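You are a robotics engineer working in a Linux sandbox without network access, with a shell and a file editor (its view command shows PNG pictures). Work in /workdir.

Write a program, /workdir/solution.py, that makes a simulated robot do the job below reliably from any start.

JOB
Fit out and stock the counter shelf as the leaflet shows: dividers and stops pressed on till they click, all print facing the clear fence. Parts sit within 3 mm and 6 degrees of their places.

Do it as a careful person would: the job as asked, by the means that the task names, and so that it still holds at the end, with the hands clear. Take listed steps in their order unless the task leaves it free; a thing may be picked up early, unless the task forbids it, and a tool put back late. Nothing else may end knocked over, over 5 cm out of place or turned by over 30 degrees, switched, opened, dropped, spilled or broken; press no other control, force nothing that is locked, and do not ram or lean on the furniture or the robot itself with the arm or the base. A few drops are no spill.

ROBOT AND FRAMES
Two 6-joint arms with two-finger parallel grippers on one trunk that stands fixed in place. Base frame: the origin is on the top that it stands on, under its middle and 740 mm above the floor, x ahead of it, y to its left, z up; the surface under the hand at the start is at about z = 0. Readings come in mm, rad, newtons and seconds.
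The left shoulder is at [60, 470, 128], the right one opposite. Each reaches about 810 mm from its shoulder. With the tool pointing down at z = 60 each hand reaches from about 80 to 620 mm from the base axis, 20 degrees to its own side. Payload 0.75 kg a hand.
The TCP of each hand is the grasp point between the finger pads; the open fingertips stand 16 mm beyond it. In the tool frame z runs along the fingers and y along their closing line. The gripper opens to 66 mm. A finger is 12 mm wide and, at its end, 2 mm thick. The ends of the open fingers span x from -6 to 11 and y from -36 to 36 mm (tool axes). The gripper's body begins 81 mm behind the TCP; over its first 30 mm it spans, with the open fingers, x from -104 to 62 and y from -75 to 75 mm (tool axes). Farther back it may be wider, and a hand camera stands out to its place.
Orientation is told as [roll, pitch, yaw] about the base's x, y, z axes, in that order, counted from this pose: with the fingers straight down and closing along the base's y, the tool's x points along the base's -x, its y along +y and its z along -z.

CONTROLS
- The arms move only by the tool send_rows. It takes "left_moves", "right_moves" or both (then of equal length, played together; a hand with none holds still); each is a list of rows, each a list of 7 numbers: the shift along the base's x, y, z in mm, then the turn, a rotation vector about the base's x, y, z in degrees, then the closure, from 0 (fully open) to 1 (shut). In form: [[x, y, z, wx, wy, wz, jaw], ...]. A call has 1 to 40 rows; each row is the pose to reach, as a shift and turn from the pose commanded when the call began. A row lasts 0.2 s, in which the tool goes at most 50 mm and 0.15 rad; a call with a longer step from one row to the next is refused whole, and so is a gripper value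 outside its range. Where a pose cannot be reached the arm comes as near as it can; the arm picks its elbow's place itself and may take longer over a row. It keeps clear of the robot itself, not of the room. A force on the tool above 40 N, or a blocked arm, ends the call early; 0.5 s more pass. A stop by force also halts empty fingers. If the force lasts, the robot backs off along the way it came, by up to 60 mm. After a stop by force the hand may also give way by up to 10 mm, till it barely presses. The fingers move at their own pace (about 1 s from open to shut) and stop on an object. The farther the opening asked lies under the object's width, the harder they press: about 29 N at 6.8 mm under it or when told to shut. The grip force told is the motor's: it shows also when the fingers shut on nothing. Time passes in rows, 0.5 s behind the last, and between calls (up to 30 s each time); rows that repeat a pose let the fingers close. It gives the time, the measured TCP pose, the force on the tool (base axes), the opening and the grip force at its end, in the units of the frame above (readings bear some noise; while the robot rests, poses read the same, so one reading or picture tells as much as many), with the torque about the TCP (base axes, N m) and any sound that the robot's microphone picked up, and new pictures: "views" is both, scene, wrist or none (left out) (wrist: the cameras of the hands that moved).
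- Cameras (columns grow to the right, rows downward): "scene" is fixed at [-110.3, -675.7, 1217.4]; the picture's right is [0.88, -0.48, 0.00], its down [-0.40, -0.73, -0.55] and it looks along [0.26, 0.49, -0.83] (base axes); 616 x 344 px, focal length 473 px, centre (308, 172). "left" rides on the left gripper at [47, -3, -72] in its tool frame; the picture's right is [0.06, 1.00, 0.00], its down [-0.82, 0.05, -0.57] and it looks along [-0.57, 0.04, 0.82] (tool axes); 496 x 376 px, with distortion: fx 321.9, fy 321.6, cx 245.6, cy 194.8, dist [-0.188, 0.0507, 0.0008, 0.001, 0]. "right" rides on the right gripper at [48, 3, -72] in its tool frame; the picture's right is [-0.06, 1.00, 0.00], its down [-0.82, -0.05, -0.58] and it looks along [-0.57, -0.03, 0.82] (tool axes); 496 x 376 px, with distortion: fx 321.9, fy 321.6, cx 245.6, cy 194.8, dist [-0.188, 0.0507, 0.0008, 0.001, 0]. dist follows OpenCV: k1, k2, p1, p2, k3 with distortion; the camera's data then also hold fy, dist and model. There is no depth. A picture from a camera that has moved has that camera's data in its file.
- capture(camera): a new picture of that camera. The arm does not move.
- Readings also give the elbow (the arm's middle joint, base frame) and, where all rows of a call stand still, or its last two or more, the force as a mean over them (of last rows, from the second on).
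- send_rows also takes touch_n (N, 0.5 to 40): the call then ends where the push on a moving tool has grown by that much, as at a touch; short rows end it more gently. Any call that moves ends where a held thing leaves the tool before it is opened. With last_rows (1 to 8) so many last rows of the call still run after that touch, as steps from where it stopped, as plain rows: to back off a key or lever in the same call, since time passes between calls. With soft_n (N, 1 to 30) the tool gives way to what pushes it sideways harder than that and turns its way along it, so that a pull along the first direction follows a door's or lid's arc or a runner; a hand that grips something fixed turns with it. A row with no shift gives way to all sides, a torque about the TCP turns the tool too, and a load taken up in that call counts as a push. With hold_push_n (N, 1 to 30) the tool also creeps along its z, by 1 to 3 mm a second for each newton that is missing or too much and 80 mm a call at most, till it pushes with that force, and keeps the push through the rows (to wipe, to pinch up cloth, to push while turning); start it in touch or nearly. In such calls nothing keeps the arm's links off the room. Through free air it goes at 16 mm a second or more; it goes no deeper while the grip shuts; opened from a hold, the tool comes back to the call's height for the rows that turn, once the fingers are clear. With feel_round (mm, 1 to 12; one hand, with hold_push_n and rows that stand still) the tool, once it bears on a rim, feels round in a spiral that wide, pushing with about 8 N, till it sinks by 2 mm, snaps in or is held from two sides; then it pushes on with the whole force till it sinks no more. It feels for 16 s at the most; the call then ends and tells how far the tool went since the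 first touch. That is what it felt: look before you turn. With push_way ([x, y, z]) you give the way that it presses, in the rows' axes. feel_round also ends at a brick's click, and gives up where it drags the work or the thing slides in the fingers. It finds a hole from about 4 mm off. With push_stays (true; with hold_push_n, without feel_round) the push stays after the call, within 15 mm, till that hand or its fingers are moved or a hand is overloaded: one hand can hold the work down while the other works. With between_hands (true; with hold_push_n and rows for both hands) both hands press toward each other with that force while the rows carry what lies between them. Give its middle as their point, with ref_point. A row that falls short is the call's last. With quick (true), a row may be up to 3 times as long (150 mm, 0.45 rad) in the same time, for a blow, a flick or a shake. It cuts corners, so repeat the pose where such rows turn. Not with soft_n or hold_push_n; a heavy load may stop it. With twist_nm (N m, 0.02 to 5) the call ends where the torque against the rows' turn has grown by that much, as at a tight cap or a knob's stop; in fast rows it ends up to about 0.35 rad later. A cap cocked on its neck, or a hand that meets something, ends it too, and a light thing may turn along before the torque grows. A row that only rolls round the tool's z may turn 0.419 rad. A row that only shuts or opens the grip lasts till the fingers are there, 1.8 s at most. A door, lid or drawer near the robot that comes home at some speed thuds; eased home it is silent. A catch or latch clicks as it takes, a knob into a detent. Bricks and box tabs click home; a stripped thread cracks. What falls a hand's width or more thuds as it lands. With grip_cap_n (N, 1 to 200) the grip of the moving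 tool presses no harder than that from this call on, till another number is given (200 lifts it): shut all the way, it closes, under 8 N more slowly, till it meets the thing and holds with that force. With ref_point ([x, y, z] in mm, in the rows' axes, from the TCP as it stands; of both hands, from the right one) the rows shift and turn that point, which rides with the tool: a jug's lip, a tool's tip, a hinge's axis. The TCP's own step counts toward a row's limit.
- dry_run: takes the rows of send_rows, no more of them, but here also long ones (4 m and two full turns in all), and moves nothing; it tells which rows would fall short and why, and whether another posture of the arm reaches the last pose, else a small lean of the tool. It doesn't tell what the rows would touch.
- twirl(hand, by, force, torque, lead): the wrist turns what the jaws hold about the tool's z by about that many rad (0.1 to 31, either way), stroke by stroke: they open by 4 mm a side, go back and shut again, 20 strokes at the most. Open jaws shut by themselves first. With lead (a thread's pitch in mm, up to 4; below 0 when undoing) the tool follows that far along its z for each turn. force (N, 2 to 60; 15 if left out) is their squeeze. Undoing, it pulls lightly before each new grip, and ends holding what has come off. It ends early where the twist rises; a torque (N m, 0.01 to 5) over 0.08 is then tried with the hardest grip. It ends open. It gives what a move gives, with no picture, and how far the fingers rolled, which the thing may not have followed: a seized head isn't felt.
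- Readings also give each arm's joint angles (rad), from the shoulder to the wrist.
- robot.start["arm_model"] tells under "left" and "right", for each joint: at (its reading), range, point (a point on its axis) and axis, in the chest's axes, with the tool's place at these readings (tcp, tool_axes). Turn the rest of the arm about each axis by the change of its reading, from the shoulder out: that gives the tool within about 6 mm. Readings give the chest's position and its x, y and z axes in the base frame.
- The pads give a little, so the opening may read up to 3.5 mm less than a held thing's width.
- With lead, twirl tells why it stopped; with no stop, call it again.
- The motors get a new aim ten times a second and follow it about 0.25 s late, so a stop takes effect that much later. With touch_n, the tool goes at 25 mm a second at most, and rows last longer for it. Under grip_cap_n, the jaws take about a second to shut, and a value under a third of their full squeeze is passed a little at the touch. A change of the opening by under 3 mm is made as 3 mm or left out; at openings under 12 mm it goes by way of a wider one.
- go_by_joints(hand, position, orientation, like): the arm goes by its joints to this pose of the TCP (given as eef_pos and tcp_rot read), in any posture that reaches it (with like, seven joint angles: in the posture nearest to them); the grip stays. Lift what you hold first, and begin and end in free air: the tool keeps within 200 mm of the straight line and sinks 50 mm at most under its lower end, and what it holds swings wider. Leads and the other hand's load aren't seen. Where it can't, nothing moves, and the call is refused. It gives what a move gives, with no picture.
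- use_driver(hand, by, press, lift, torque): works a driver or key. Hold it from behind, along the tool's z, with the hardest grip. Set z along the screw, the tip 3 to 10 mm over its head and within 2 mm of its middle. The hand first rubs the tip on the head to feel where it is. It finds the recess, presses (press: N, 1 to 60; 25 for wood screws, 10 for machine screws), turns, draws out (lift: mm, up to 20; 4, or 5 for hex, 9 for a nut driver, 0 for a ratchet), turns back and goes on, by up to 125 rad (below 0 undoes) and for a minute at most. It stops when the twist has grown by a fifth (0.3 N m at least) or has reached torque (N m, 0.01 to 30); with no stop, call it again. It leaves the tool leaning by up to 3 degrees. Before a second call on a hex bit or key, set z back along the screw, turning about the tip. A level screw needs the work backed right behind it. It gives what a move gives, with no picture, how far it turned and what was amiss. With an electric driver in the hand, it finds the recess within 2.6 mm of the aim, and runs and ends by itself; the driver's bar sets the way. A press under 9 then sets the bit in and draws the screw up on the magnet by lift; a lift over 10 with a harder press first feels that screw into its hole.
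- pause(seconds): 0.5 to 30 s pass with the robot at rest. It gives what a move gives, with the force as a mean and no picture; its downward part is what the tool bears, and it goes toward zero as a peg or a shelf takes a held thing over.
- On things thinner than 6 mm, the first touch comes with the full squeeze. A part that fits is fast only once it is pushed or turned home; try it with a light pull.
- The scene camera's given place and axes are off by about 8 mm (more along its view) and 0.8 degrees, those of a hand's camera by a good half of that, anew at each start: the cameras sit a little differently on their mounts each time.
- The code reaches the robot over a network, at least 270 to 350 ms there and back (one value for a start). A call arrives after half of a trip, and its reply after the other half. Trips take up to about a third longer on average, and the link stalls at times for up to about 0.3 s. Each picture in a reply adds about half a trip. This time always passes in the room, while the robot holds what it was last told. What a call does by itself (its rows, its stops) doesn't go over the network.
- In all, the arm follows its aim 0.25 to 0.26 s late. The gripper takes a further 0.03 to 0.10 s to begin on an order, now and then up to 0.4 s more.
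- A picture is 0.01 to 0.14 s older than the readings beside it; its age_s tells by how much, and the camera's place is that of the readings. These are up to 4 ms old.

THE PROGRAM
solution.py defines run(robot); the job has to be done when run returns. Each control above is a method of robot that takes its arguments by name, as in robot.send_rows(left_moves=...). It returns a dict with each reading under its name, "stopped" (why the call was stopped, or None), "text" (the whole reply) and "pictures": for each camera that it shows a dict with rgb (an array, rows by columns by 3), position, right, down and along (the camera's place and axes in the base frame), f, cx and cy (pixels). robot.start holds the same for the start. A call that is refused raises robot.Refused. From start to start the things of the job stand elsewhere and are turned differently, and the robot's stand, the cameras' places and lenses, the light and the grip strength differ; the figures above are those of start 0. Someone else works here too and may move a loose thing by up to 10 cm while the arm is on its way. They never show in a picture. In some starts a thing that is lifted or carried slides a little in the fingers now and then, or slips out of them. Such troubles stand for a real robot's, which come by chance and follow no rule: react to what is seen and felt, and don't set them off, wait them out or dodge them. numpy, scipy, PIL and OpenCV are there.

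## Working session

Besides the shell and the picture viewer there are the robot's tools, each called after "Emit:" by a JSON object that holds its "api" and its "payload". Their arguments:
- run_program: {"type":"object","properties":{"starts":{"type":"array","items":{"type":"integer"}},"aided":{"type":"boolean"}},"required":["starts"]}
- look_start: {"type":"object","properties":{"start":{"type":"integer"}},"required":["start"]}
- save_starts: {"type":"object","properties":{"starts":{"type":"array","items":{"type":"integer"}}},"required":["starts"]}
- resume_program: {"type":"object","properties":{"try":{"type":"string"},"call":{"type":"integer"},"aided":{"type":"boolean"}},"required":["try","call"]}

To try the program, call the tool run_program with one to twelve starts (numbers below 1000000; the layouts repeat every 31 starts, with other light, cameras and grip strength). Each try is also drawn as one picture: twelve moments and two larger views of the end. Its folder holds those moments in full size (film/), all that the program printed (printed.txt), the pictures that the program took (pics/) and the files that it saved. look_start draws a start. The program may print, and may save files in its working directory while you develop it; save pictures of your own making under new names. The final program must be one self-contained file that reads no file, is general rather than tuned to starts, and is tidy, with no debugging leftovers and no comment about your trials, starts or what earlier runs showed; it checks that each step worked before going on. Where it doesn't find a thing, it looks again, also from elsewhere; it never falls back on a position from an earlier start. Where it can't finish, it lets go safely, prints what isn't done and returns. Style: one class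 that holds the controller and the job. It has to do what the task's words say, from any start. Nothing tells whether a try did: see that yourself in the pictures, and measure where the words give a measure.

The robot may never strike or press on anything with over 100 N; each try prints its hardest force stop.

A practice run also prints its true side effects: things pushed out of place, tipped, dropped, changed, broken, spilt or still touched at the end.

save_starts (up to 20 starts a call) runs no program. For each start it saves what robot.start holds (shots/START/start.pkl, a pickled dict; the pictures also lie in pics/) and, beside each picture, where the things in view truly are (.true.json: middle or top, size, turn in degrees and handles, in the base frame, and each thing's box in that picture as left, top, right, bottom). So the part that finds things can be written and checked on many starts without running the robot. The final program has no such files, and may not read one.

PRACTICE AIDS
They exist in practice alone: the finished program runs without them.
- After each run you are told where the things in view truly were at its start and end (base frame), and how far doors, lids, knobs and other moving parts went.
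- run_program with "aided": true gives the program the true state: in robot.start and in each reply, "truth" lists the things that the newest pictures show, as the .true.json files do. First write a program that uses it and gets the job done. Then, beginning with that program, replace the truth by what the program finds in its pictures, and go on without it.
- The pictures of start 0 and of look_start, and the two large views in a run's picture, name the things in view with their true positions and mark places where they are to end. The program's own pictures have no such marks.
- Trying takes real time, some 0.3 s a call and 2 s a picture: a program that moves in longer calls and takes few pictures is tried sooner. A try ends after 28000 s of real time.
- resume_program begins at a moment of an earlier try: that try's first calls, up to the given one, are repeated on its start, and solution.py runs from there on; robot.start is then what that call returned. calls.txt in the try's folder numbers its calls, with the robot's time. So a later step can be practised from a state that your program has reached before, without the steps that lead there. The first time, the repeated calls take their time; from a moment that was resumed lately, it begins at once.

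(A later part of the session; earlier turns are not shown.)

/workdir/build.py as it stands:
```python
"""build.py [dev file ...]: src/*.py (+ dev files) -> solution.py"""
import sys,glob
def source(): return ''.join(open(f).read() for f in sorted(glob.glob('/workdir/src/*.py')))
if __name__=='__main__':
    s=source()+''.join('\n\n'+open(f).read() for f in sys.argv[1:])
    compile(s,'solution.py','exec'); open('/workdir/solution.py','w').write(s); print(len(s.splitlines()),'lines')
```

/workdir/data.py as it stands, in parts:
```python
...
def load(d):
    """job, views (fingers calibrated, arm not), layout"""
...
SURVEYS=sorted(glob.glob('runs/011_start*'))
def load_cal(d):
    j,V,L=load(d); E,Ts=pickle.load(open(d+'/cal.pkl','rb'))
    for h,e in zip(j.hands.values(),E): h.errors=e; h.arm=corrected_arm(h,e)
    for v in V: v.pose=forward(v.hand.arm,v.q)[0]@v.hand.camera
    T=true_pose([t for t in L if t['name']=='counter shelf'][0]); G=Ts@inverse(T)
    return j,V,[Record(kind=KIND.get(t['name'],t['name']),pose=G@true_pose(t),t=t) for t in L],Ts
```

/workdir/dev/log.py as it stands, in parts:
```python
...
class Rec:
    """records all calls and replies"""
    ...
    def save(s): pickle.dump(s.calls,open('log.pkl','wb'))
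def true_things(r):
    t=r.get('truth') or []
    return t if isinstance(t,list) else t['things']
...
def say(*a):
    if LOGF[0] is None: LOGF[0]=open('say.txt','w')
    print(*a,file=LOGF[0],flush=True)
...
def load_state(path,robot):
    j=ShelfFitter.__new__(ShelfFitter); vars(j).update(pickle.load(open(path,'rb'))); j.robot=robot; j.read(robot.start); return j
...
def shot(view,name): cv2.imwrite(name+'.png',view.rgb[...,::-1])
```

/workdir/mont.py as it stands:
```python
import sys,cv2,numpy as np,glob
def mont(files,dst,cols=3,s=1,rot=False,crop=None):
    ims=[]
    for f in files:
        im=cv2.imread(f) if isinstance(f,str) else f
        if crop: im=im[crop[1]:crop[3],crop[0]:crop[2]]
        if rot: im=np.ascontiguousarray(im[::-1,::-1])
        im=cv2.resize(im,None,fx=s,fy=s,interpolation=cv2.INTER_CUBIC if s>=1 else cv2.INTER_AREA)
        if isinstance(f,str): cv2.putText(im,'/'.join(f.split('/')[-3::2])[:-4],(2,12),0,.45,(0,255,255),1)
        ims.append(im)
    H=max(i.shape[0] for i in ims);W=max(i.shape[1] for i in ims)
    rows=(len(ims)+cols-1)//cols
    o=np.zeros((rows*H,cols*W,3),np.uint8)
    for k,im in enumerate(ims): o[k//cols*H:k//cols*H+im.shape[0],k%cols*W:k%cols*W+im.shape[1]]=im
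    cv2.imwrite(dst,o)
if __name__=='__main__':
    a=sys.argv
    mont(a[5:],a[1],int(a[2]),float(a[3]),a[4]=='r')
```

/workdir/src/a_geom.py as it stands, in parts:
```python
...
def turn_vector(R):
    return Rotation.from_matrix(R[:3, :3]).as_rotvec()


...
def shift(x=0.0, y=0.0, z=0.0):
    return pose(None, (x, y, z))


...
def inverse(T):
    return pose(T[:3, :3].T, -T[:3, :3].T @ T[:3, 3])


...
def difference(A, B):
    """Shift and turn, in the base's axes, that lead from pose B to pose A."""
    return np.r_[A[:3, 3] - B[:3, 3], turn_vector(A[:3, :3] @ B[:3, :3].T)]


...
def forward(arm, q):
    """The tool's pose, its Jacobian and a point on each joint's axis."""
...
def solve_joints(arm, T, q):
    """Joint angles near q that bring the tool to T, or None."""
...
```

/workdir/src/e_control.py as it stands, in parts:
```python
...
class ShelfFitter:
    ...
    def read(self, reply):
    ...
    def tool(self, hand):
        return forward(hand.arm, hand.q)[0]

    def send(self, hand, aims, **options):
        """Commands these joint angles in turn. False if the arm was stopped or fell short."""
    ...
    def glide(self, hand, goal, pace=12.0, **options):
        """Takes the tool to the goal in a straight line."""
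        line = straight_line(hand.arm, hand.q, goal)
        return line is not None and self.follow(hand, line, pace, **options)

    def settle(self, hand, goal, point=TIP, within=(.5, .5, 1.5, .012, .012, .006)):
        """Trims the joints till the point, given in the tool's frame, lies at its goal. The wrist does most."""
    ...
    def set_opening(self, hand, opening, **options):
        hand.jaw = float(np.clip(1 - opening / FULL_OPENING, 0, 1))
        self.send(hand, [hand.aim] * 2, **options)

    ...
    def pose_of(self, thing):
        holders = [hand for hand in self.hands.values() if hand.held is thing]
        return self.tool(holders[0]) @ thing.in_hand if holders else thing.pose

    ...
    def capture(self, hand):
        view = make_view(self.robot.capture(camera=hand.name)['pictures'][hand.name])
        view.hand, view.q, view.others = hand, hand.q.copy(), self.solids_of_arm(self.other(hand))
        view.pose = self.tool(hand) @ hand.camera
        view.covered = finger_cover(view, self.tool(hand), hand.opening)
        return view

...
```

```bash
cd /workdir && head -31 runs/021_start4/say.txt; grep -A0 '^z\|no' runs/021_start4/say.txt | tail -10; python3 - <<'E'
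import pickle,numpy as np
for seq in pickle.load(open('/workdir/runs/021_start4/k.pkl','rb')):
    E,T=np.array([s[1] for s in seq]),np.array([s[2] for s in seq])
    print([(round(-np.polyfit(E[:,k],T[:,k],1)[0]),round(float(np.corrcoef(E[:,k],T[:,k])[0,1]),2)) for k in range(6)])
E
```

```text
z 2 [-2.  -0.1  1.4] [-3.9, 1.0, 1.5]
z 0 [-2.1 -0.1  1.4] [-6.3, 0.6, 9.0]
z -2 [-2.2 -0.1  1.3] [-10.1, 2.2, 21.8]
z -4 [-2.2 -0.1  1.2] [-16.7, 5.0, 32.8]
down [-3.3 -2.   1.3] [-0.8, -0.3, 0.5] [0. 0. 0. 0. 0. 0.] [0.22, -0.18, 0.04, 0.13, 0.05, 0.02]
down [-2.2 -1.6  1.5] [-0.5, -0.7, 1.1] [ 2.  6.  4. -0.  3.  3.] [0.3, -0.44, -0.26, 0.14, -0.02, 0.02]
down [-2.2 -1.6  1.4] [-0.4, -0.9, 4.7] [ 2. 10.  7. -0.  3.  3.] [0.4, -1.82, -1.17, 0.13, -0.05, -0.03]
down [-2.2 -1.6  1.4] [-0.8, -0.1, 9.1] [ 2. 15. 11.  0.  3.  1.] [0.21, -3.34, -1.86, 0.03, 0.18, -0.04]
down [-2.2 -1.6  1.3] [1.0, -1.1, 13.5] [ 2. 20. 14.  0.  4.  1.] [0.15, -5.2, -3.66, 0.07, -0.19, 0.05]
x [-2.2 -1.6  1.3] [-2.0, 0.6, 11.9] [ 0. 19.  9. -3. -5.  1.] [0.05, -4.24, -1.99, 0.1, 0.46, 0.09]
x [-2.2 -1.6  1.3] [-6.7, 1.0, 14.3] [ -2.  18.   4.  -7. -14.   3.] [0.73, -4.53, -0.76, 0.45, 1.46, 0.06]
x [-2.2 -1.6  1.3] [-2.7, -1.0, 16.8] [ 0. 19.  9. -3. -5.  3.] [0.69, -5.84, -2.93, 0.4, 0.71, 0.1]
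x [-2.2 -1.6  1.3] [1.7, -2.2, 13.7] [ 2. 20. 14.  0.  4.  3.] [0.52, -5.4, -4.14, 0.12, -0.42, -0.06]
x [-2.2 -1.6  1.4] [4.6, -2.0, 11.1] [ 5. 22. 19.  4. 12.  3.] [-0.11, -4.86, -4.63, -0.06, -1.08, 0.01]
x [-2.3 -1.4  1.3] [10.3, -4.1, 10.6] [ 9. 24. 23.  4. 22.  2.] [-0.33, -5.28, -6.76, -0.27, -2.22, -0.03]
x [-2.3 -1.3  1.3] [5.4, -2.3, 11.6] [ 7. 22. 18.  0. 13.  2.] [-0.16, -5.14, -5.07, -0.09, -1.24, 0.02]
x [-2.3 -1.3  1.3] [0.3, -1.7, 13.0] [ 5. 21. 13. -4.  4.  3.] [0.51, -4.95, -3.38, 0.22, -0.1, 0.02]
y [-2.3 -1.3  1.3] [1.2, -4.8, 11.8] [-0. 22. 16. -9.  9.  1.] [1.33, -4.82, -4.03, 0.66, -0.64, 0.1]
y [-2.3 -1.3  1.3] [5.1, -6.5, 10.3] [ -5.  22.  19. -16.  14.   1.] [1.2, -4.77, -5.34, 0.69, -1.53, 0.14]
y [-2.3 -1.3  1.3] [4.1, -5.8, 12.2] [-1. 21. 17. -7.  8.  3.] [1.19, -5.3, -5.27, 0.59, -1.23, 0.08]
y [-2.3 -1.4  1.4] [1.8, -1.2, 12.0] [ 3. 22. 13.  1.  5.  2.] [0.06, -4.73, -3.61, 0.04, -0.37, 0.04]
y [-2.2 -1.4  1.3] [-1.3, 0.6, 13.8] [ 7. 20. 11.  8.  0.  2.] [0.03, -4.91, -2.56, 0.02, 0.45, -0.01]
y [-2.2 -1.4  1.3] [0.2, 1.7, 13.1] [13. 19.  9. 13. -6.  2.] [-0.54, -4.71, -2.68, -0.36, 0.33, -0.07]
y [-2.3 -1.6  1.3] [-1.5, 1.0, 14.0] [ 8. 19. 12.  4. -2.  1.] [-0.04, -5.0, -2.52, -0.05, 0.48, -0.04]
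y [-2.3 -1.5  1.3] [2.0, -2.3, 12.3] [ 4. 20. 15. -3.  3.  1.] [0.41, -4.94, -3.96, 0.18, -0.52, 0.03]
up [-2.3 -1.5  1.3] [1.2, -1.5, 10.6] [ 4. 15. 11. -3.  2.  1.] [0.26, -4.14, -3.11, 0.16, -0.27, 0.05]
up [-2.3 -1.4  1.4] [1.2, -1.4, 5.3] [ 4. 10.  7. -4.  2.  2.] [0.25, -2.11, -1.82, 0.13, -0.25, 0.02]
up [-2.3 -1.4  1.4] [1.7, -1.3, 4.0] [ 3.  6.  3. -0.  4.  0.] [0.11, -1.71, -1.72, 0.1, -0.38, 0.04]
up [-3.  -0.6  1.3] [-0.3, 0.0, -0.3] [ 3.  1. -1.  2. -0.  0.] [0.04, 0.15, 0.18, 0.02, 0.06, 0.01]
up [-3.3 -0.2  1.5] [-1.4, 1.2, -0.9] [ 4. -5. -3.  1. -6.  3.] [-0.22, 0.5, 0.86, -0.07, 0.32, 0.05]
up [-1.9 -1.   1.8] [1.4, -1.0, -0.6] [ 4. -9. -7. -1.  2.  5.] [0.09, 0.05, -0.5, 0.01, -0.33, 0.01]
z 0 [-2.1 -0.1  1.4] [-6.3, 0.6, 9.0]
z -2 [-2.2 -0.1  1.3] [-10.1, 2.2, 21.8]
z -4 [-2.2 -0.1  1.2] [-16.7, 5.0, 32.8]
--
z 2 [1.1 0.1 2.6] [0.2, -1.2, 9.5]
z 0 [1.  0.1 2.5] [-2.2, -4.5, 22.8]
z -2 [1.1 0.3 2.6] [-0.2, -1.0, 1.2]
z -4 [1.1 0.4 2.6] [-0.7, -1.8, 6.2]
--
no
[(98, -0.79), (213, -0.96), (249, -0.94), (41, -0.89), (100, -0.95), (4, -0.08)]
[(78, -0.79), (180, -0.98), (241, -0.97), (52, -0.84), (96, -0.96), (0, -0.04)]
```

```bash
cd /workdir && cat > dev/x3.py <<'E'
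def run(robot):
    rec=Rec(robot); j=load_state('/workdir/runs/015_start4/state.pkl',rec); L,R=j.left,j.right
    L.lead=np.zeros(6); R.lead=np.zeros(6); th=L.held; P=th.in_hand[:3,3]; K=np.array([90,320,280,45,98,40.]); h=L
    def st(tag):
        d=difference(j.pose_of(th),j.goal); r=j.reply
        say(tag,f"t{r['t']}",d[:3],np.degrees(d[3:]),'F',r['left_contact_force'],'stopped',r['stopped'],[l for l in r['text'].split('\n') if not l.startswith(('left','right','chest','t:'))])
    def push(F):
        T,J,_=forward(h.arm,h.q); return (J[:3]+np.cross(J[3:].T,T[:3,:3]@P).T).T@np.array([0,0,-F])/1000/K
    try:
        T=j.goal@inverse(th.in_hand); st('begin')
        j.glide(L,shift(z=25)@T); j.glide(L,shift(z=12)@T); j.settle(L,shift(z=10)@T,P); st('hover')
        off=h.aim-h.q
        for z in (8.5,7,5.5,4):
            j.send(h,[solve_joints(h.arm,shift(z=z)@T,h.q)+off]*2); st(f'z {z}')
        for F in (4,8,12,16,20,24,28):
            z=j.pose_of(th)[2,3]-j.goal[2,3]
            j.send(h,[solve_joints(h.arm,shift(z=z-1)@T,h.q)+off+push(F)]*3); st(f'F {F}')
        v=j.capture(R); shot(v,'b1')
        z=j.pose_of(th)[2,3]-j.goal[2,3]
        j.send(h,[solve_joints(h.arm,shift(z=z)@T,h.q)+off]*3); st('relax')
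        for k in range(3):
            j.send(h,[h.aim+push(-5)]*3); st('pull')
        v=j.capture(R); shot(v,'b2'); say([k for k in j.reply])
    finally: rec.save()
E
python3 build.py dev/log.py dev/x3.py
```

```text
1198 lines
```

Emit:
{"api": "resume_program", "payload": {"try": "015_start4", "call": 109}}

```text
start 4: the program ran to its end; ended at 230 s after 25 calls; force stops 0; side effects: ln divider1 is still touched; picture: runs/022_start4/film.png
truly, at the start (base frame, mm): counter shelf middle [260.0, 0.0, 19.0], turned -90.0 degrees; front fence middle [414.0, -216.0, 25.0], turned -90.0 degrees; header board middle [462.0, -216.0, 76.0], turned -90.0 degrees; dish bar pack middle [346.0, -312.0, 34.0], turned 113.0 degrees; freshener pack middle [116.0, -179.0, 45.0], turned 161.0 degrees; rose soap pack middle [304.0, -202.0, 38.0], turned -175.0 degrees; lane divider middle [161.0, 215.0, 28.0], turned -88.0 degrees; lane divider middle [244.0, 253.0, 28.0], turned -92.0 degrees; lane divider middle [242.0, 304.0, 28.0], turned -96.0 degrees; lane divider middle [247.0, 383.0, 28.0], turned -81.0 degrees; back stop middle [470.0, 159.0, 6.0], turned 87.0 degrees; back stop middle [97.0, 264.0, 6.0], turned 84.0 degrees; back stop middle [385.0, 183.0, 6.0], turned -145.0 degrees; panel holder middle [438.0, -216.0, 13.0], turned -90.0 degrees; counter shelf leaflet middle [612.0, 118.0, 133.0], turned -91.0 degrees; figure three tile middle [345.0, 493.0, 35.0], turned -90.0 degrees
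truly, at the end (base frame, mm): counter shelf middle [260.0, 0.0, 19.0], turned -90.0 degrees; front fence middle [414.0, -216.0, 25.0], turned -90.0 degrees; header board middle [462.0, -216.0, 76.0], turned -90.0 degrees; dish bar pack middle [346.0, -312.0, 34.0], turned 113.0 degrees; freshener pack middle [116.0, -179.0, 45.0], turned 161.0 degrees; rose soap pack middle [304.0, -202.0, 38.0], turned -175.0 degrees; lane divider middle [161.0, 215.0, 28.0], turned -88.0 degrees; lane divider middle [260.0, 24.0, 48.0], turned -90.0 degrees; lane divider middle [242.0, 304.0, 28.0], turned -96.0 degrees; lane divider middle [247.0, 383.0, 28.0], turned -81.0 degrees; back stop middle [470.0, 159.0, 6.0], turned 87.0 degrees; back stop middle [97.0, 264.0, 6.0], turned 84.0 degrees; back stop middle [385.0, 183.0, 6.0], turned -145.0 degrees; panel holder middle [438.0, -216.0, 13.0], turned -90.0 degrees; counter shelf leaflet middle [612.0, 118.0, 133.0], turned -91.0 degrees
```

```bash
cd /workdir && cat runs/022_start4/say.txt
```

```text
begin t197.2 [-0.9  1.9 10.8] [ 0.6 -0.  -0.1] F [-0.7, -1.0, -2.0] stopped None ['taken']
hover t207.8 [ 0.  -0.2  9.6] [ 0.1 -0.2  0.1] F [-1.5, 4.1, -0.9] stopped None []
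z 8.5 t209.1 [-0.2 -0.4  9.6] [ 0.1 -0.1  0.1] F [-1.7, 4.0, -0.3] stopped None []
z 7 t210.4 [-0.  -1.7  9.9] [-0.2 -0.2  0.1] F [-1.7, 2.4, 0.8] stopped None []
z 5.5 t211.6 [ 0.2 -2.2  9.6] [-0.3 -0.3  0.1] F [-0.6, 0.9, 0.8] stopped None []
z 4 t212.8 [ 0.5 -3.   8.1] [-0.4 -0.3  0.1] F [-0.1, -0.6, 0.5] stopped None []
F 4 t214.3 [-1.6 -1.1  6.1] [0.  0.2 0.2] F [0.1, 2.2, 0.6] stopped None []
F 8 t215.7 [-0.9 -0.9  4.6] [ 0.1  0.1 -0. ] F [0.2, 1.2, 3.9] stopped None []
F 12 t217.2 [-0.6  0.1  0.6] [ 0.5  0.1 -0. ] F [0.6, 0.4, 8.3] stopped None []
F 16 t218.6 [-0.7 -0.5  0.2] [ 0.2  0.1 -0. ] F [0.0, -0.3, 15.7] stopped None []
F 20 t220.0 [-0.8 -0.4  0.2] [ 0.   0.1 -0. ] F [0.6, 0.4, 18.3] stopped None []
F 24 t221.4 [-1.4 -0.3 -0.1] [-0.   0.2  0.1] F [0.7, 1.3, 22.1] stopped None []
F 28 t222.9 [-1.5 -0.3 -0.1] [-0.   0.3  0.1] F [1.1, 0.4, 24.2] stopped None []
relax t224.9 [-1.3 -0.5 -0. ] [-0.   0.3 -0.1] F [-1.0, 0.8, 4.3] stopped None []
pull t226.3 [-0.9 -0.4  0.3] [ 0.1  0.1 -0.1] F [-1.2, 1.5, -1.1] stopped None []
pull t227.7 [-0.5 -0.5  1. ] [ 0.1 -0.1 -0.1] F [-1.6, 2.7, -2.5] stopped None []
pull t229.2 [-0.5 -0.7  1.4] [ 0.1 -0.1 -0.1] F [-2.4, 4.4, -4.0] stopped None []
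['stopped', 'text', 't', 'left_eef_pos', 'left_tcp_rot', 'left_contact_force', 'left_mean force', 'left_moment', 'left_opening', 'left_grip_force', 'left_joint angles', 'left_elbow', 'right_eef_pos', 'right_tcp_rot', 'right_contact_force', 'right_mean force', 'right_moment', 'right_opening', 'right_grip_force', 'right_joint angles', 'right_elbow', "left joints allow a turn about the tool's z of", 'chest position', 'chest axes', 'pictures']
```

```bash
cd /workdir && python3 - <<'E'
import pickle
from mont import mont
C=pickle.load(open('runs/022_start4/log.pkl','rb'))
import collections
print(collections.Counter(l.split(':')[0] for n,k,r in C for l in r['text'].split('\n')))
mont(['runs/022_start4/b1.png','runs/022_start4/b2.png'],'v/m.png',2,3,True,(140,20,370,200))
E
```

```text
Counter({'t': 23, 'left_eef_pos': 23, 'left_tcp_rot': 23, 'left_contact_force': 23, 'left_moment': 23, 'left_opening': 23, 'left_grip_force': 23, 'left_joint angles': 23, 'left_elbow': 23, 'right_eef_pos': 23, 'right_tcp_rot': 23, 'right_contact_force': 23, 'right_moment': 23, 'right_opening': 23, 'right_grip_force': 23, 'right_joint angles': 23, 'right_elbow': 23, "left joints allow a turn about the tool's z of": 23, 'chest position': 23, 'chest axes': 23, 'left_mean force': 11, 'right_mean force': 11, 'taken': 3})
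```

View /workdir/v/m.png

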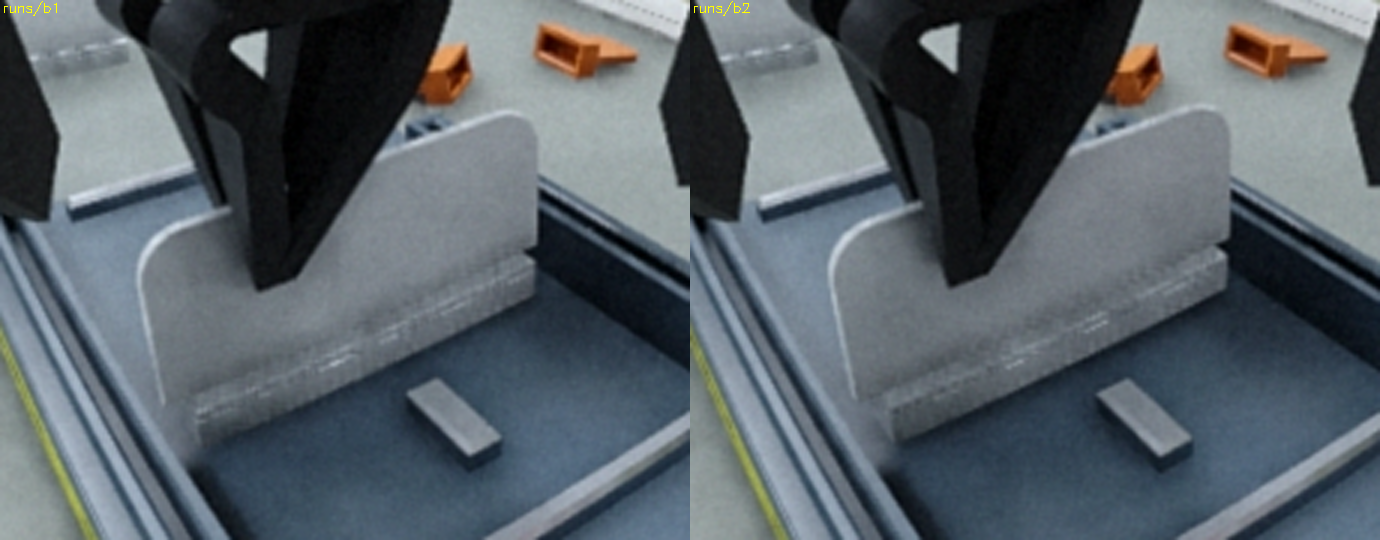

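```bash
cd /workdir && cat > dev/x3.py <<'E'
def run(robot):
    rec=Rec(robot); j=load_state('/workdir/runs/015_start4/state.pkl',rec); L,R=j.left,j.right
    L.lead=np.zeros(6); R.lead=np.zeros(6); th=L.held; P=th.in_hand[:3,3]; K=np.array([90,320,280,45,98,40.]); h=L
    def st(tag,pic=True):
        d=difference(j.pose_of(th),j.goal); r=j.reply; t=None
        if pic:
            c=rec.capture(camera='right'); t=[t for t in true_things(c) if t['name']=='lane divider' and abs(t['centre'][1]-24)<20]
            if tag=='hover': say(t)
            t=[(t['centre'],t['yaw'],t.get('tilt'),t['foot_top_z']) for t in t]
        say(tag,f"t{r['t']}",d[:3],np.degrees(d[3:]),'F',r['left_contact_force'],'stopped',r['stopped'],[l for l in r['text'].split('\n') if not l.startswith(('left','right','chest','t:'))],t)
    def push(F):
        T,J,_=forward(h.arm,h.q); return (J[:3]+np.cross(J[3:].T,T[:3,:3]@P).T).T@np.array([0,0,-F])/1000/K
    try:
        T=j.goal@inverse(th.in_hand)
        j.glide(L,shift(z=25)@T); j.glide(L,shift(z=12)@T); j.settle(L,shift(z=10)@T,P); st('hover')
        for z in (8,6,4):
            j.glide(h,shift(z=z)@T); st(f'z {z}')
        off=h.aim-h.q
        for F in (4,8,12,18,24,30,35):
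            z=j.pose_of(th)[2,3]-j.goal[2,3]
            j.send(h,[solve_joints(h.arm,shift(z=z)@T,h.q)+off+push(F)]*3); st(f'F {F}')
        z=j.pose_of(th)[2,3]-j.goal[2,3]
        j.send(h,[solve_joints(h.arm,shift(z=z)@T,h.q)+off]*3); st('relax')
        for k in range(3):
            j.send(h,[h.aim+push(-5)]*3); st('pull')
    finally: rec.save()
E
python3 build.py dev/log.py dev/x3.py
```

```text
1200 lines
```

Emit:
{"api": "resume_program", "payload": {"try": "015_start4", "call": 109, "aided": true}}

```text
start 4: the program ran to its end; ended at 235 s after 37 calls; force stops 0; side effects: ln divider1 is still touched; picture: runs/023_start4/film.png
truly, at the start (base frame, mm): counter shelf middle [260.0, 0.0, 19.0], turned -90.0 degrees; front fence middle [414.0, -216.0, 25.0], turned -90.0 degrees; header board middle [462.0, -216.0, 76.0], turned -90.0 degrees; dish bar pack middle [346.0, -312.0, 34.0], turned 113.0 degrees; freshener pack middle [116.0, -179.0, 45.0], turned 161.0 degrees; rose soap pack middle [304.0, -202.0, 38.0], turned -175.0 degrees; lane divider middle [161.0, 215.0, 28.0], turned -88.0 degrees; lane divider middle [244.0, 253.0, 28.0], turned -92.0 degrees; lane divider middle [242.0, 304.0, 28.0], turned -96.0 degrees; lane divider middle [247.0, 383.0, 28.0], turned -81.0 degrees; back stop middle [470.0, 159.0, 6.0], turned 87.0 degrees; back stop middle [97.0, 264.0, 6.0], turned 84.0 degrees; back stop middle [385.0, 183.0, 6.0], turned -145.0 degrees; panel holder middle [438.0, -216.0, 13.0], turned -90.0 degrees; counter shelf leaflet middle [612.0, 118.0, 133.0], turned -91.0 degrees; figure three tile middle [345.0, 493.0, 35.0], turned -90.0 degrees
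truly, at the end (base frame, mm): counter shelf middle [260.0, 0.0, 19.0], turned -90.0 degrees; front fence middle [414.0, -216.0, 25.0], turned -90.0 degrees; header board middle [462.0, -216.0, 76.0], turned -90.0 degrees; dish bar pack middle [346.0, -312.0, 34.0], turned 113.0 degrees; freshener pack middle [116.0, -179.0, 45.0], turned 161.0 degrees; rose soap pack middle [304.0, -202.0, 38.0], turned -175.0 degrees; lane divider middle [161.0, 215.0, 28.0], turned -88.0 degrees; lane divider middle [259.0, 24.0, 48.0], turned -90.0 degrees; lane divider middle [242.0, 304.0, 28.0], turned -96.0 degrees; lane divider middle [247.0, 383.0, 28.0], turned -81.0 degrees; back stop middle [470.0, 159.0, 6.0], turned 87.0 degrees; back stop middle [97.0, 264.0, 6.0], turned 84.0 degrees; back stop middle [385.0, 183.0, 6.0], turned -145.0 degrees; panel holder middle [438.0, -216.0, 13.0], turned -90.0 degrees; counter shelf leaflet middle [612.0, 118.0, 133.0], turned -91.0 degrees
```

```bash
cd /workdir && cat runs/023_start4/say.txt
```

```text
[{'name': 'lane divider', 'centre': [260.0, 24.0, 55.0], 'size': [14.0, 108.0, 55.0], 'yaw': -90.0, 'tilt': 0, 'foot_top_z': [28.0, 83.0]}]
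hover t207.8 [ 0.  -0.2  9.6] [ 0.1 -0.2  0.1] F [-1.5, 4.1, -0.9] stopped None [] [([260.0, 24.0, 55.0], -90.0, 0, [28.0, 83.0])]
z 8 t209.6 [ 0.1 -1.3  8.8] [-0.3  0.   0.1] F [-0.3, 0.3, -0.2] stopped None [] [([260.0, 23.0, 54.0], -90.0, 1, [26.0, 82.0])]
z 6 t211.3 [ 0.9 -0.5  5. ] [-0.  -0.1 -0.3] F [-0.2, -0.2, 1.4] stopped None [] [([261.0, 24.0, 51.0], -91.0, 0, [23.0, 78.0])]
z 4 t213.1 [0.5 0.7 3.3] [ 0.1 -0.   0.2] F [1.2, -1.1, 1.5] stopped None [] [([260.0, 25.0, 49.0], -90.0, 0, [22.0, 77.0])]
F 4 t215.0 [-0.1  0.9  2.1] [0.1 0.1 0.2] F [0.9, -1.6, 1.7] stopped None [] [([260.0, 25.0, 48.0], -90.0, 0, [20.0, 76.0])]
F 8 t217.0 [-0.2  1.   1. ] [0.2 0.1 0.3] F [0.6, -1.4, 6.4] stopped None [] [([260.0, 25.0, 47.0], -90.0, 1, [19.0, 75.0])]
F 12 t218.9 [-0.3  0.9  0.8] [0.1 0.1 0.3] F [0.6, 0.2, 10.2] stopped None [] [([260.0, 25.0, 47.0], -90.0, 1, [19.0, 74.0])]
F 18 t220.9 [-1.3  0.6 -0.1] [0.  0.4 0.3] F [0.4, -1.8, 16.4] stopped None [] [([259.0, 25.0, 47.0], -90.0, 1, [18.0, 75.0])]
F 24 t222.8 [-1.3  0.5 -0.1] [0.  0.4 0.3] F [1.6, -2.6, 22.0] stopped None [] [([259.0, 25.0, 47.0], -90.0, 1, [18.0, 75.0])]
F 30 t224.8 [-1.4  0.4 -0.1] [-0.1  0.4  0.4] F [2.8, -4.2, 27.3] stopped None [] [([259.0, 25.0, 47.0], -90.0, 1, [18.0, 75.0])]
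F 35 t226.7 [-1.6  0.5 -0.3] [-0.2  0.7  0.6] F [3.2, -6.2, 30.7] stopped None [] [([259.0, 25.0, 47.0], -90.0, 1, [18.0, 75.0])]
relax t228.7 [-1.4  0.3 -0.2] [-0.3  0.4  0.3] F [0.5, -2.3, 7.8] stopped None [] [([259.0, 25.0, 47.0], -90.0, 2, [18.0, 76.0])]
pull t230.7 [-1.2  0.7  0.1] [-0.2  0.3  0.3] F [-0.7, 1.1, -0.9] stopped None [] [([259.0, 25.0, 47.0], -90.0, 2, [18.0, 76.0])]
pull t232.6 [-0.9  0.6  0.7] [-0.   0.   0.1] F [0.0, -0.9, -1.7] stopped None [] [([259.0, 25.0, 48.0], -90.0, 2, [18.0, 77.0])]
pull t234.6 [-1.   0.3  1.1] [ 0. -0.  0.] F [-0.9, -0.1, -2.3] stopped None [] [([259.0, 24.0, 48.0], -90.0, 2, [19.0, 78.0])]
```

```bash
cd /workdir && python3 - <<'E'
s=open('dev/x3.py').read()
a=s.index('    try:')
s=s[:a]+'''    try:
        j.set_opening(h,12); T=shift(25)@j.tool(h); j.glide(h,T); j.settle(h,T); j.set_opening(h,0); j.set_opening(h,0); say(j.reply['left_opening'])
        th.in_hand=inverse(j.tool(h))@shift(z=2)@j.goal; P=th.in_hand[:3,3]; T=j.goal@inverse(th.in_hand); j.glide(h,shift(z=1.5)@T)
        off=h.aim-h.q
        for F in (4,8,12,15,18,21,24,28,32):
            z=j.pose_of(th)[2,3]-j.goal[2,3]
            j.send(h,[solve_joints(h.arm,shift(z=z)@T,h.q)+off+push(F)]*3); st(f'F {F}'); say([k for k in j.reply if not k.startswith(('left','right','chest'))])
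        z=j.pose_of(th)[2,3]-j.goal[2,3]
        j.send(h,[solve_joints(h.arm,shift(z=z)@T,h.q)+off]*3); st('relax')
        for k in range(4):
            j.send(h,[h.aim+push(-5)]*3); st('pull')
    finally: rec.save()
'''
open('dev/x3.py','w').write(s)
E
python3 build.py dev/log.py dev/x3.py; tail -1 runs/023_start4/calls.txt
```

```text
1198 lines
146 234.9 s capture
```

Emit:
{"api": "resume_program", "payload": {"try": "023_start4", "call": 146, "aided": true}}

```text
start 4: the program ran to its end; ended at 278 s after 40 calls; force stops 0; side effects: ln divider1 is still touched; picture: runs/024_start4/film.png
truly, at the start (base frame, mm): counter shelf middle [260.0, 0.0, 19.0], turned -90.0 degrees; front fence middle [414.0, -216.0, 25.0], turned -90.0 degrees; header board middle [462.0, -216.0, 76.0], turned -90.0 degrees; dish bar pack middle [346.0, -312.0, 34.0], turned 113.0 degrees; freshener pack middle [116.0, -179.0, 45.0], turned 161.0 degrees; rose soap pack middle [304.0, -202.0, 38.0], turned -175.0 degrees; lane divider middle [161.0, 215.0, 28.0], turned -88.0 degrees; lane divider middle [244.0, 253.0, 28.0], turned -92.0 degrees; lane divider middle [242.0, 304.0, 28.0], turned -96.0 degrees; lane divider middle [247.0, 383.0, 28.0], turned -81.0 degrees; back stop middle [470.0, 159.0, 6.0], turned 87.0 degrees; back stop middle [97.0, 264.0, 6.0], turned 84.0 degrees; back stop middle [385.0, 183.0, 6.0], turned -145.0 degrees; panel holder middle [438.0, -216.0, 13.0], turned -90.0 degrees; counter shelf leaflet middle [612.0, 118.0, 133.0], turned -91.0 degrees; figure three tile middle [345.0, 493.0, 35.0], turned -90.0 degrees
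truly, at the end (base frame, mm): counter shelf middle [260.0, 0.0, 19.0], turned -90.0 degrees; front fence middle [414.0, -216.0, 25.0], turned -90.0 degrees; header board middle [462.0, -216.0, 76.0], turned -90.0 degrees; dish bar pack middle [346.0, -312.0, 34.0], turned 113.0 degrees; freshener pack middle [116.0, -179.0, 45.0], turned 161.0 degrees; rose soap pack middle [304.0, -202.0, 38.0], turned -175.0 degrees; lane divider middle [161.0, 215.0, 28.0], turned -88.0 degrees; lane divider middle [260.0, 24.0, 46.0], turned -90.0 degrees; lane divider middle [242.0, 304.0, 28.0], turned -96.0 degrees; lane divider middle [247.0, 383.0, 28.0], turned -81.0 degrees; back stop middle [470.0, 159.0, 6.0], turned 87.0 degrees; back stop middle [97.0, 264.0, 6.0], turned 84.0 degrees; panel holder middle [438.0, -216.0, 13.0], turned -90.0 degrees; counter shelf leaflet middle [612.0, 118.0, 133.0], turned -91.0 degrees
```

```bash
cd /workdir && cat runs/024_start4/say.txt
```

```text
2.0
F 4 t252.3 [0.  0.  1.9] [-0.  -0.  -0.1] F [0.2, -0.3, 10.5] stopped None [] [([260.0, 24.0, 47.0], -90.0, 1, [19.0, 74.0])]
['stopped', 'text', 't', 'truth', 'pictures']
F 8 t254.2 [0.  0.2 1.8] [-0.  -0.  -0.1] F [1.4, 0.0, 11.5] stopped None [] [([260.0, 24.0, 47.0], -90.0, 0, [19.0, 74.0])]
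['stopped', 'text', 't', 'truth', 'pictures']
F 12 t256.2 [0.  0.1 1.8] [-0.  -0.  -0.1] F [-0.5, 0.9, 12.2] stopped None [] [([260.0, 24.0, 47.0], -90.0, 0, [19.0, 74.0])]
['stopped', 'text', 't', 'truth', 'pictures']
F 15 t258.2 [-0.3  0.4  0.6] [-0.  -0.  -0.1] F [1.6, -1.1, 15.0] stopped None ['heard: snap'] [([260.0, 24.0, 46.0], -90.0, 0, [18.0, 73.0])]
['stopped', 'text', 't', 'heard', 'truth', 'pictures']
F 18 t260.2 [-0.3  0.4  0.6] [-0.  -0.  -0.1] F [-0.2, 0.3, 16.7] stopped None [] [([260.0, 24.0, 46.0], -90.0, 0, [18.0, 73.0])]
['stopped', 'text', 't', 'truth', 'pictures']
F 21 t262.1 [-0.3  0.3  0.6] [-0.1 -0.  -0.2] F [0.2, -1.1, 21.6] stopped None [] [([260.0, 24.0, 46.0], -90.0, 0, [18.0, 73.0])]
['stopped', 'text', 't', 'truth', 'pictures']
F 24 t264.0 [-0.2  0.3  0.6] [-0.1 -0.1 -0.2] F [0.3, 0.4, 22.1] stopped None [] [([260.0, 24.0, 46.0], -90.0, 0, [18.0, 73.0])]
['stopped', 'text', 't', 'truth', 'pictures']
F 28 t266.0 [-0.2  0.3  0.6] [-0.1 -0.1 -0.2] F [0.5, -0.1, 26.1] stopped None [] [([260.0, 24.0, 46.0], -90.0, 0, [18.0, 73.0])]
['stopped', 'text', 't', 'truth', 'pictures']
F 32 t267.9 [-0.3  0.3  0.6] [-0.1 -0.1 -0.2] F [0.8, -0.5, 30.4] stopped None [] [([260.0, 24.0, 46.0], -90.0, 0, [18.0, 73.0])]
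['stopped', 'text', 't', 'truth', 'pictures']
relax t269.9 [-0.2  0.6  0.6] [ 0.2  0.1 -0.1] F [-1.8, 6.0, 3.3] stopped None [] [([260.0, 24.0, 46.0], -90.0, 0, [18.0, 73.0])]
pull t271.8 [-0.3  0.6  0.6] [ 0.2  0.1 -0.1] F [-1.7, 3.5, 1.7] stopped None [] [([260.0, 24.0, 46.0], -90.0, 0, [18.0, 73.0])]
pull t273.8 [-0.1  0.6  0.6] [ 0.2 -0.   0. ] F [-1.2, 4.2, -4.4] stopped None [] [([260.0, 24.0, 46.0], -90.0, 0, [18.0, 73.0])]
pull t275.7 [-0.2  0.5  0.6] [0.2 0.1 0. ] F [-2.1, 3.9, -6.9] stopped None [] [([260.0, 24.0, 46.0], -90.0, 0, [18.0, 73.0])]
pull t277.6 [-0.2  0.6  0.6] [ 0.2  0.1 -0.1] F [-2.2, 5.1, -10.4] stopped None [] [([260.0, 24.0, 46.0], -90.0, 0, [18.0, 73.0])]
```

```bash
cd /workdir && cat > t22.py <<'E'
exec(open('data.py').read())
o=[]
for d in SURVEYS:
    j,V,TH,Ts=load_cal(d)
    for h in j.hands.values():
        M=inverse(h.model.tool)@h.arm.tool
        o.append(np.r_[h.fingers[:3,3],M[:3,3],turn_vector(M)*1e3])
o=np.array(o); print(o.mean(0),o.std(0))
E
python3 t22.py; python3 - <<'E'
import json,glob,numpy as np
ys=[];names={}
for n in range(31):
    for f in glob.glob(f'/workdir/shots/{n}/pics/*.true.json'):
        for t in json.load(open(f))['things']: names.setdefault(t['name'],[]).append(t['centre'][:2])
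for k,v in names.items(): print(k,len(v),np.min(v,0),np.max(v,0))
E
```

```text
[-1.4 -0.9  0.7  0.6  0.1 -1.5 -0.5 -0.4 -0.1] [4.4 2.7 4.5 0.7 0.4 1.2 2.5 2.9 0.4]
counter shelf 93 [ 141. -244.] [343.  72.]
front fence 93 [ 385. -440.] [ 475. -135.]
header board 93 [ 433. -440.] [ 523. -136.]
dish bar pack 93 [   2. -466.] [564. -82.]
freshener pack 93 [  47. -473.] [632.  82.]
rose soap pack 90 [ 137. -614.] [ 605. -202.]
lane divider 372 [117. -34.] [420. 430.]
back stop 273 [  97. -229.] [515. 440.]
panel holder 66 [ 422. -326.] [ 489. -154.]
counter shelf leaflet 42 [509. -39.] [669. 197.]
figure three tile 90 [345. 293.] [395. 543.]
figure four tile 51 [275. 317.] [325. 567.]
figure five tile 6 [325. 565.] [325. 565.]
figure seven tile 3 [345. 387.] [345. 387.]
figure nine tile 3 [345. 339.] [345. 339.]
offer sign leaflet 3 [604. 510.] [604. 510.]
figure one tile 24 [345. 441.] [395. 591.]
```

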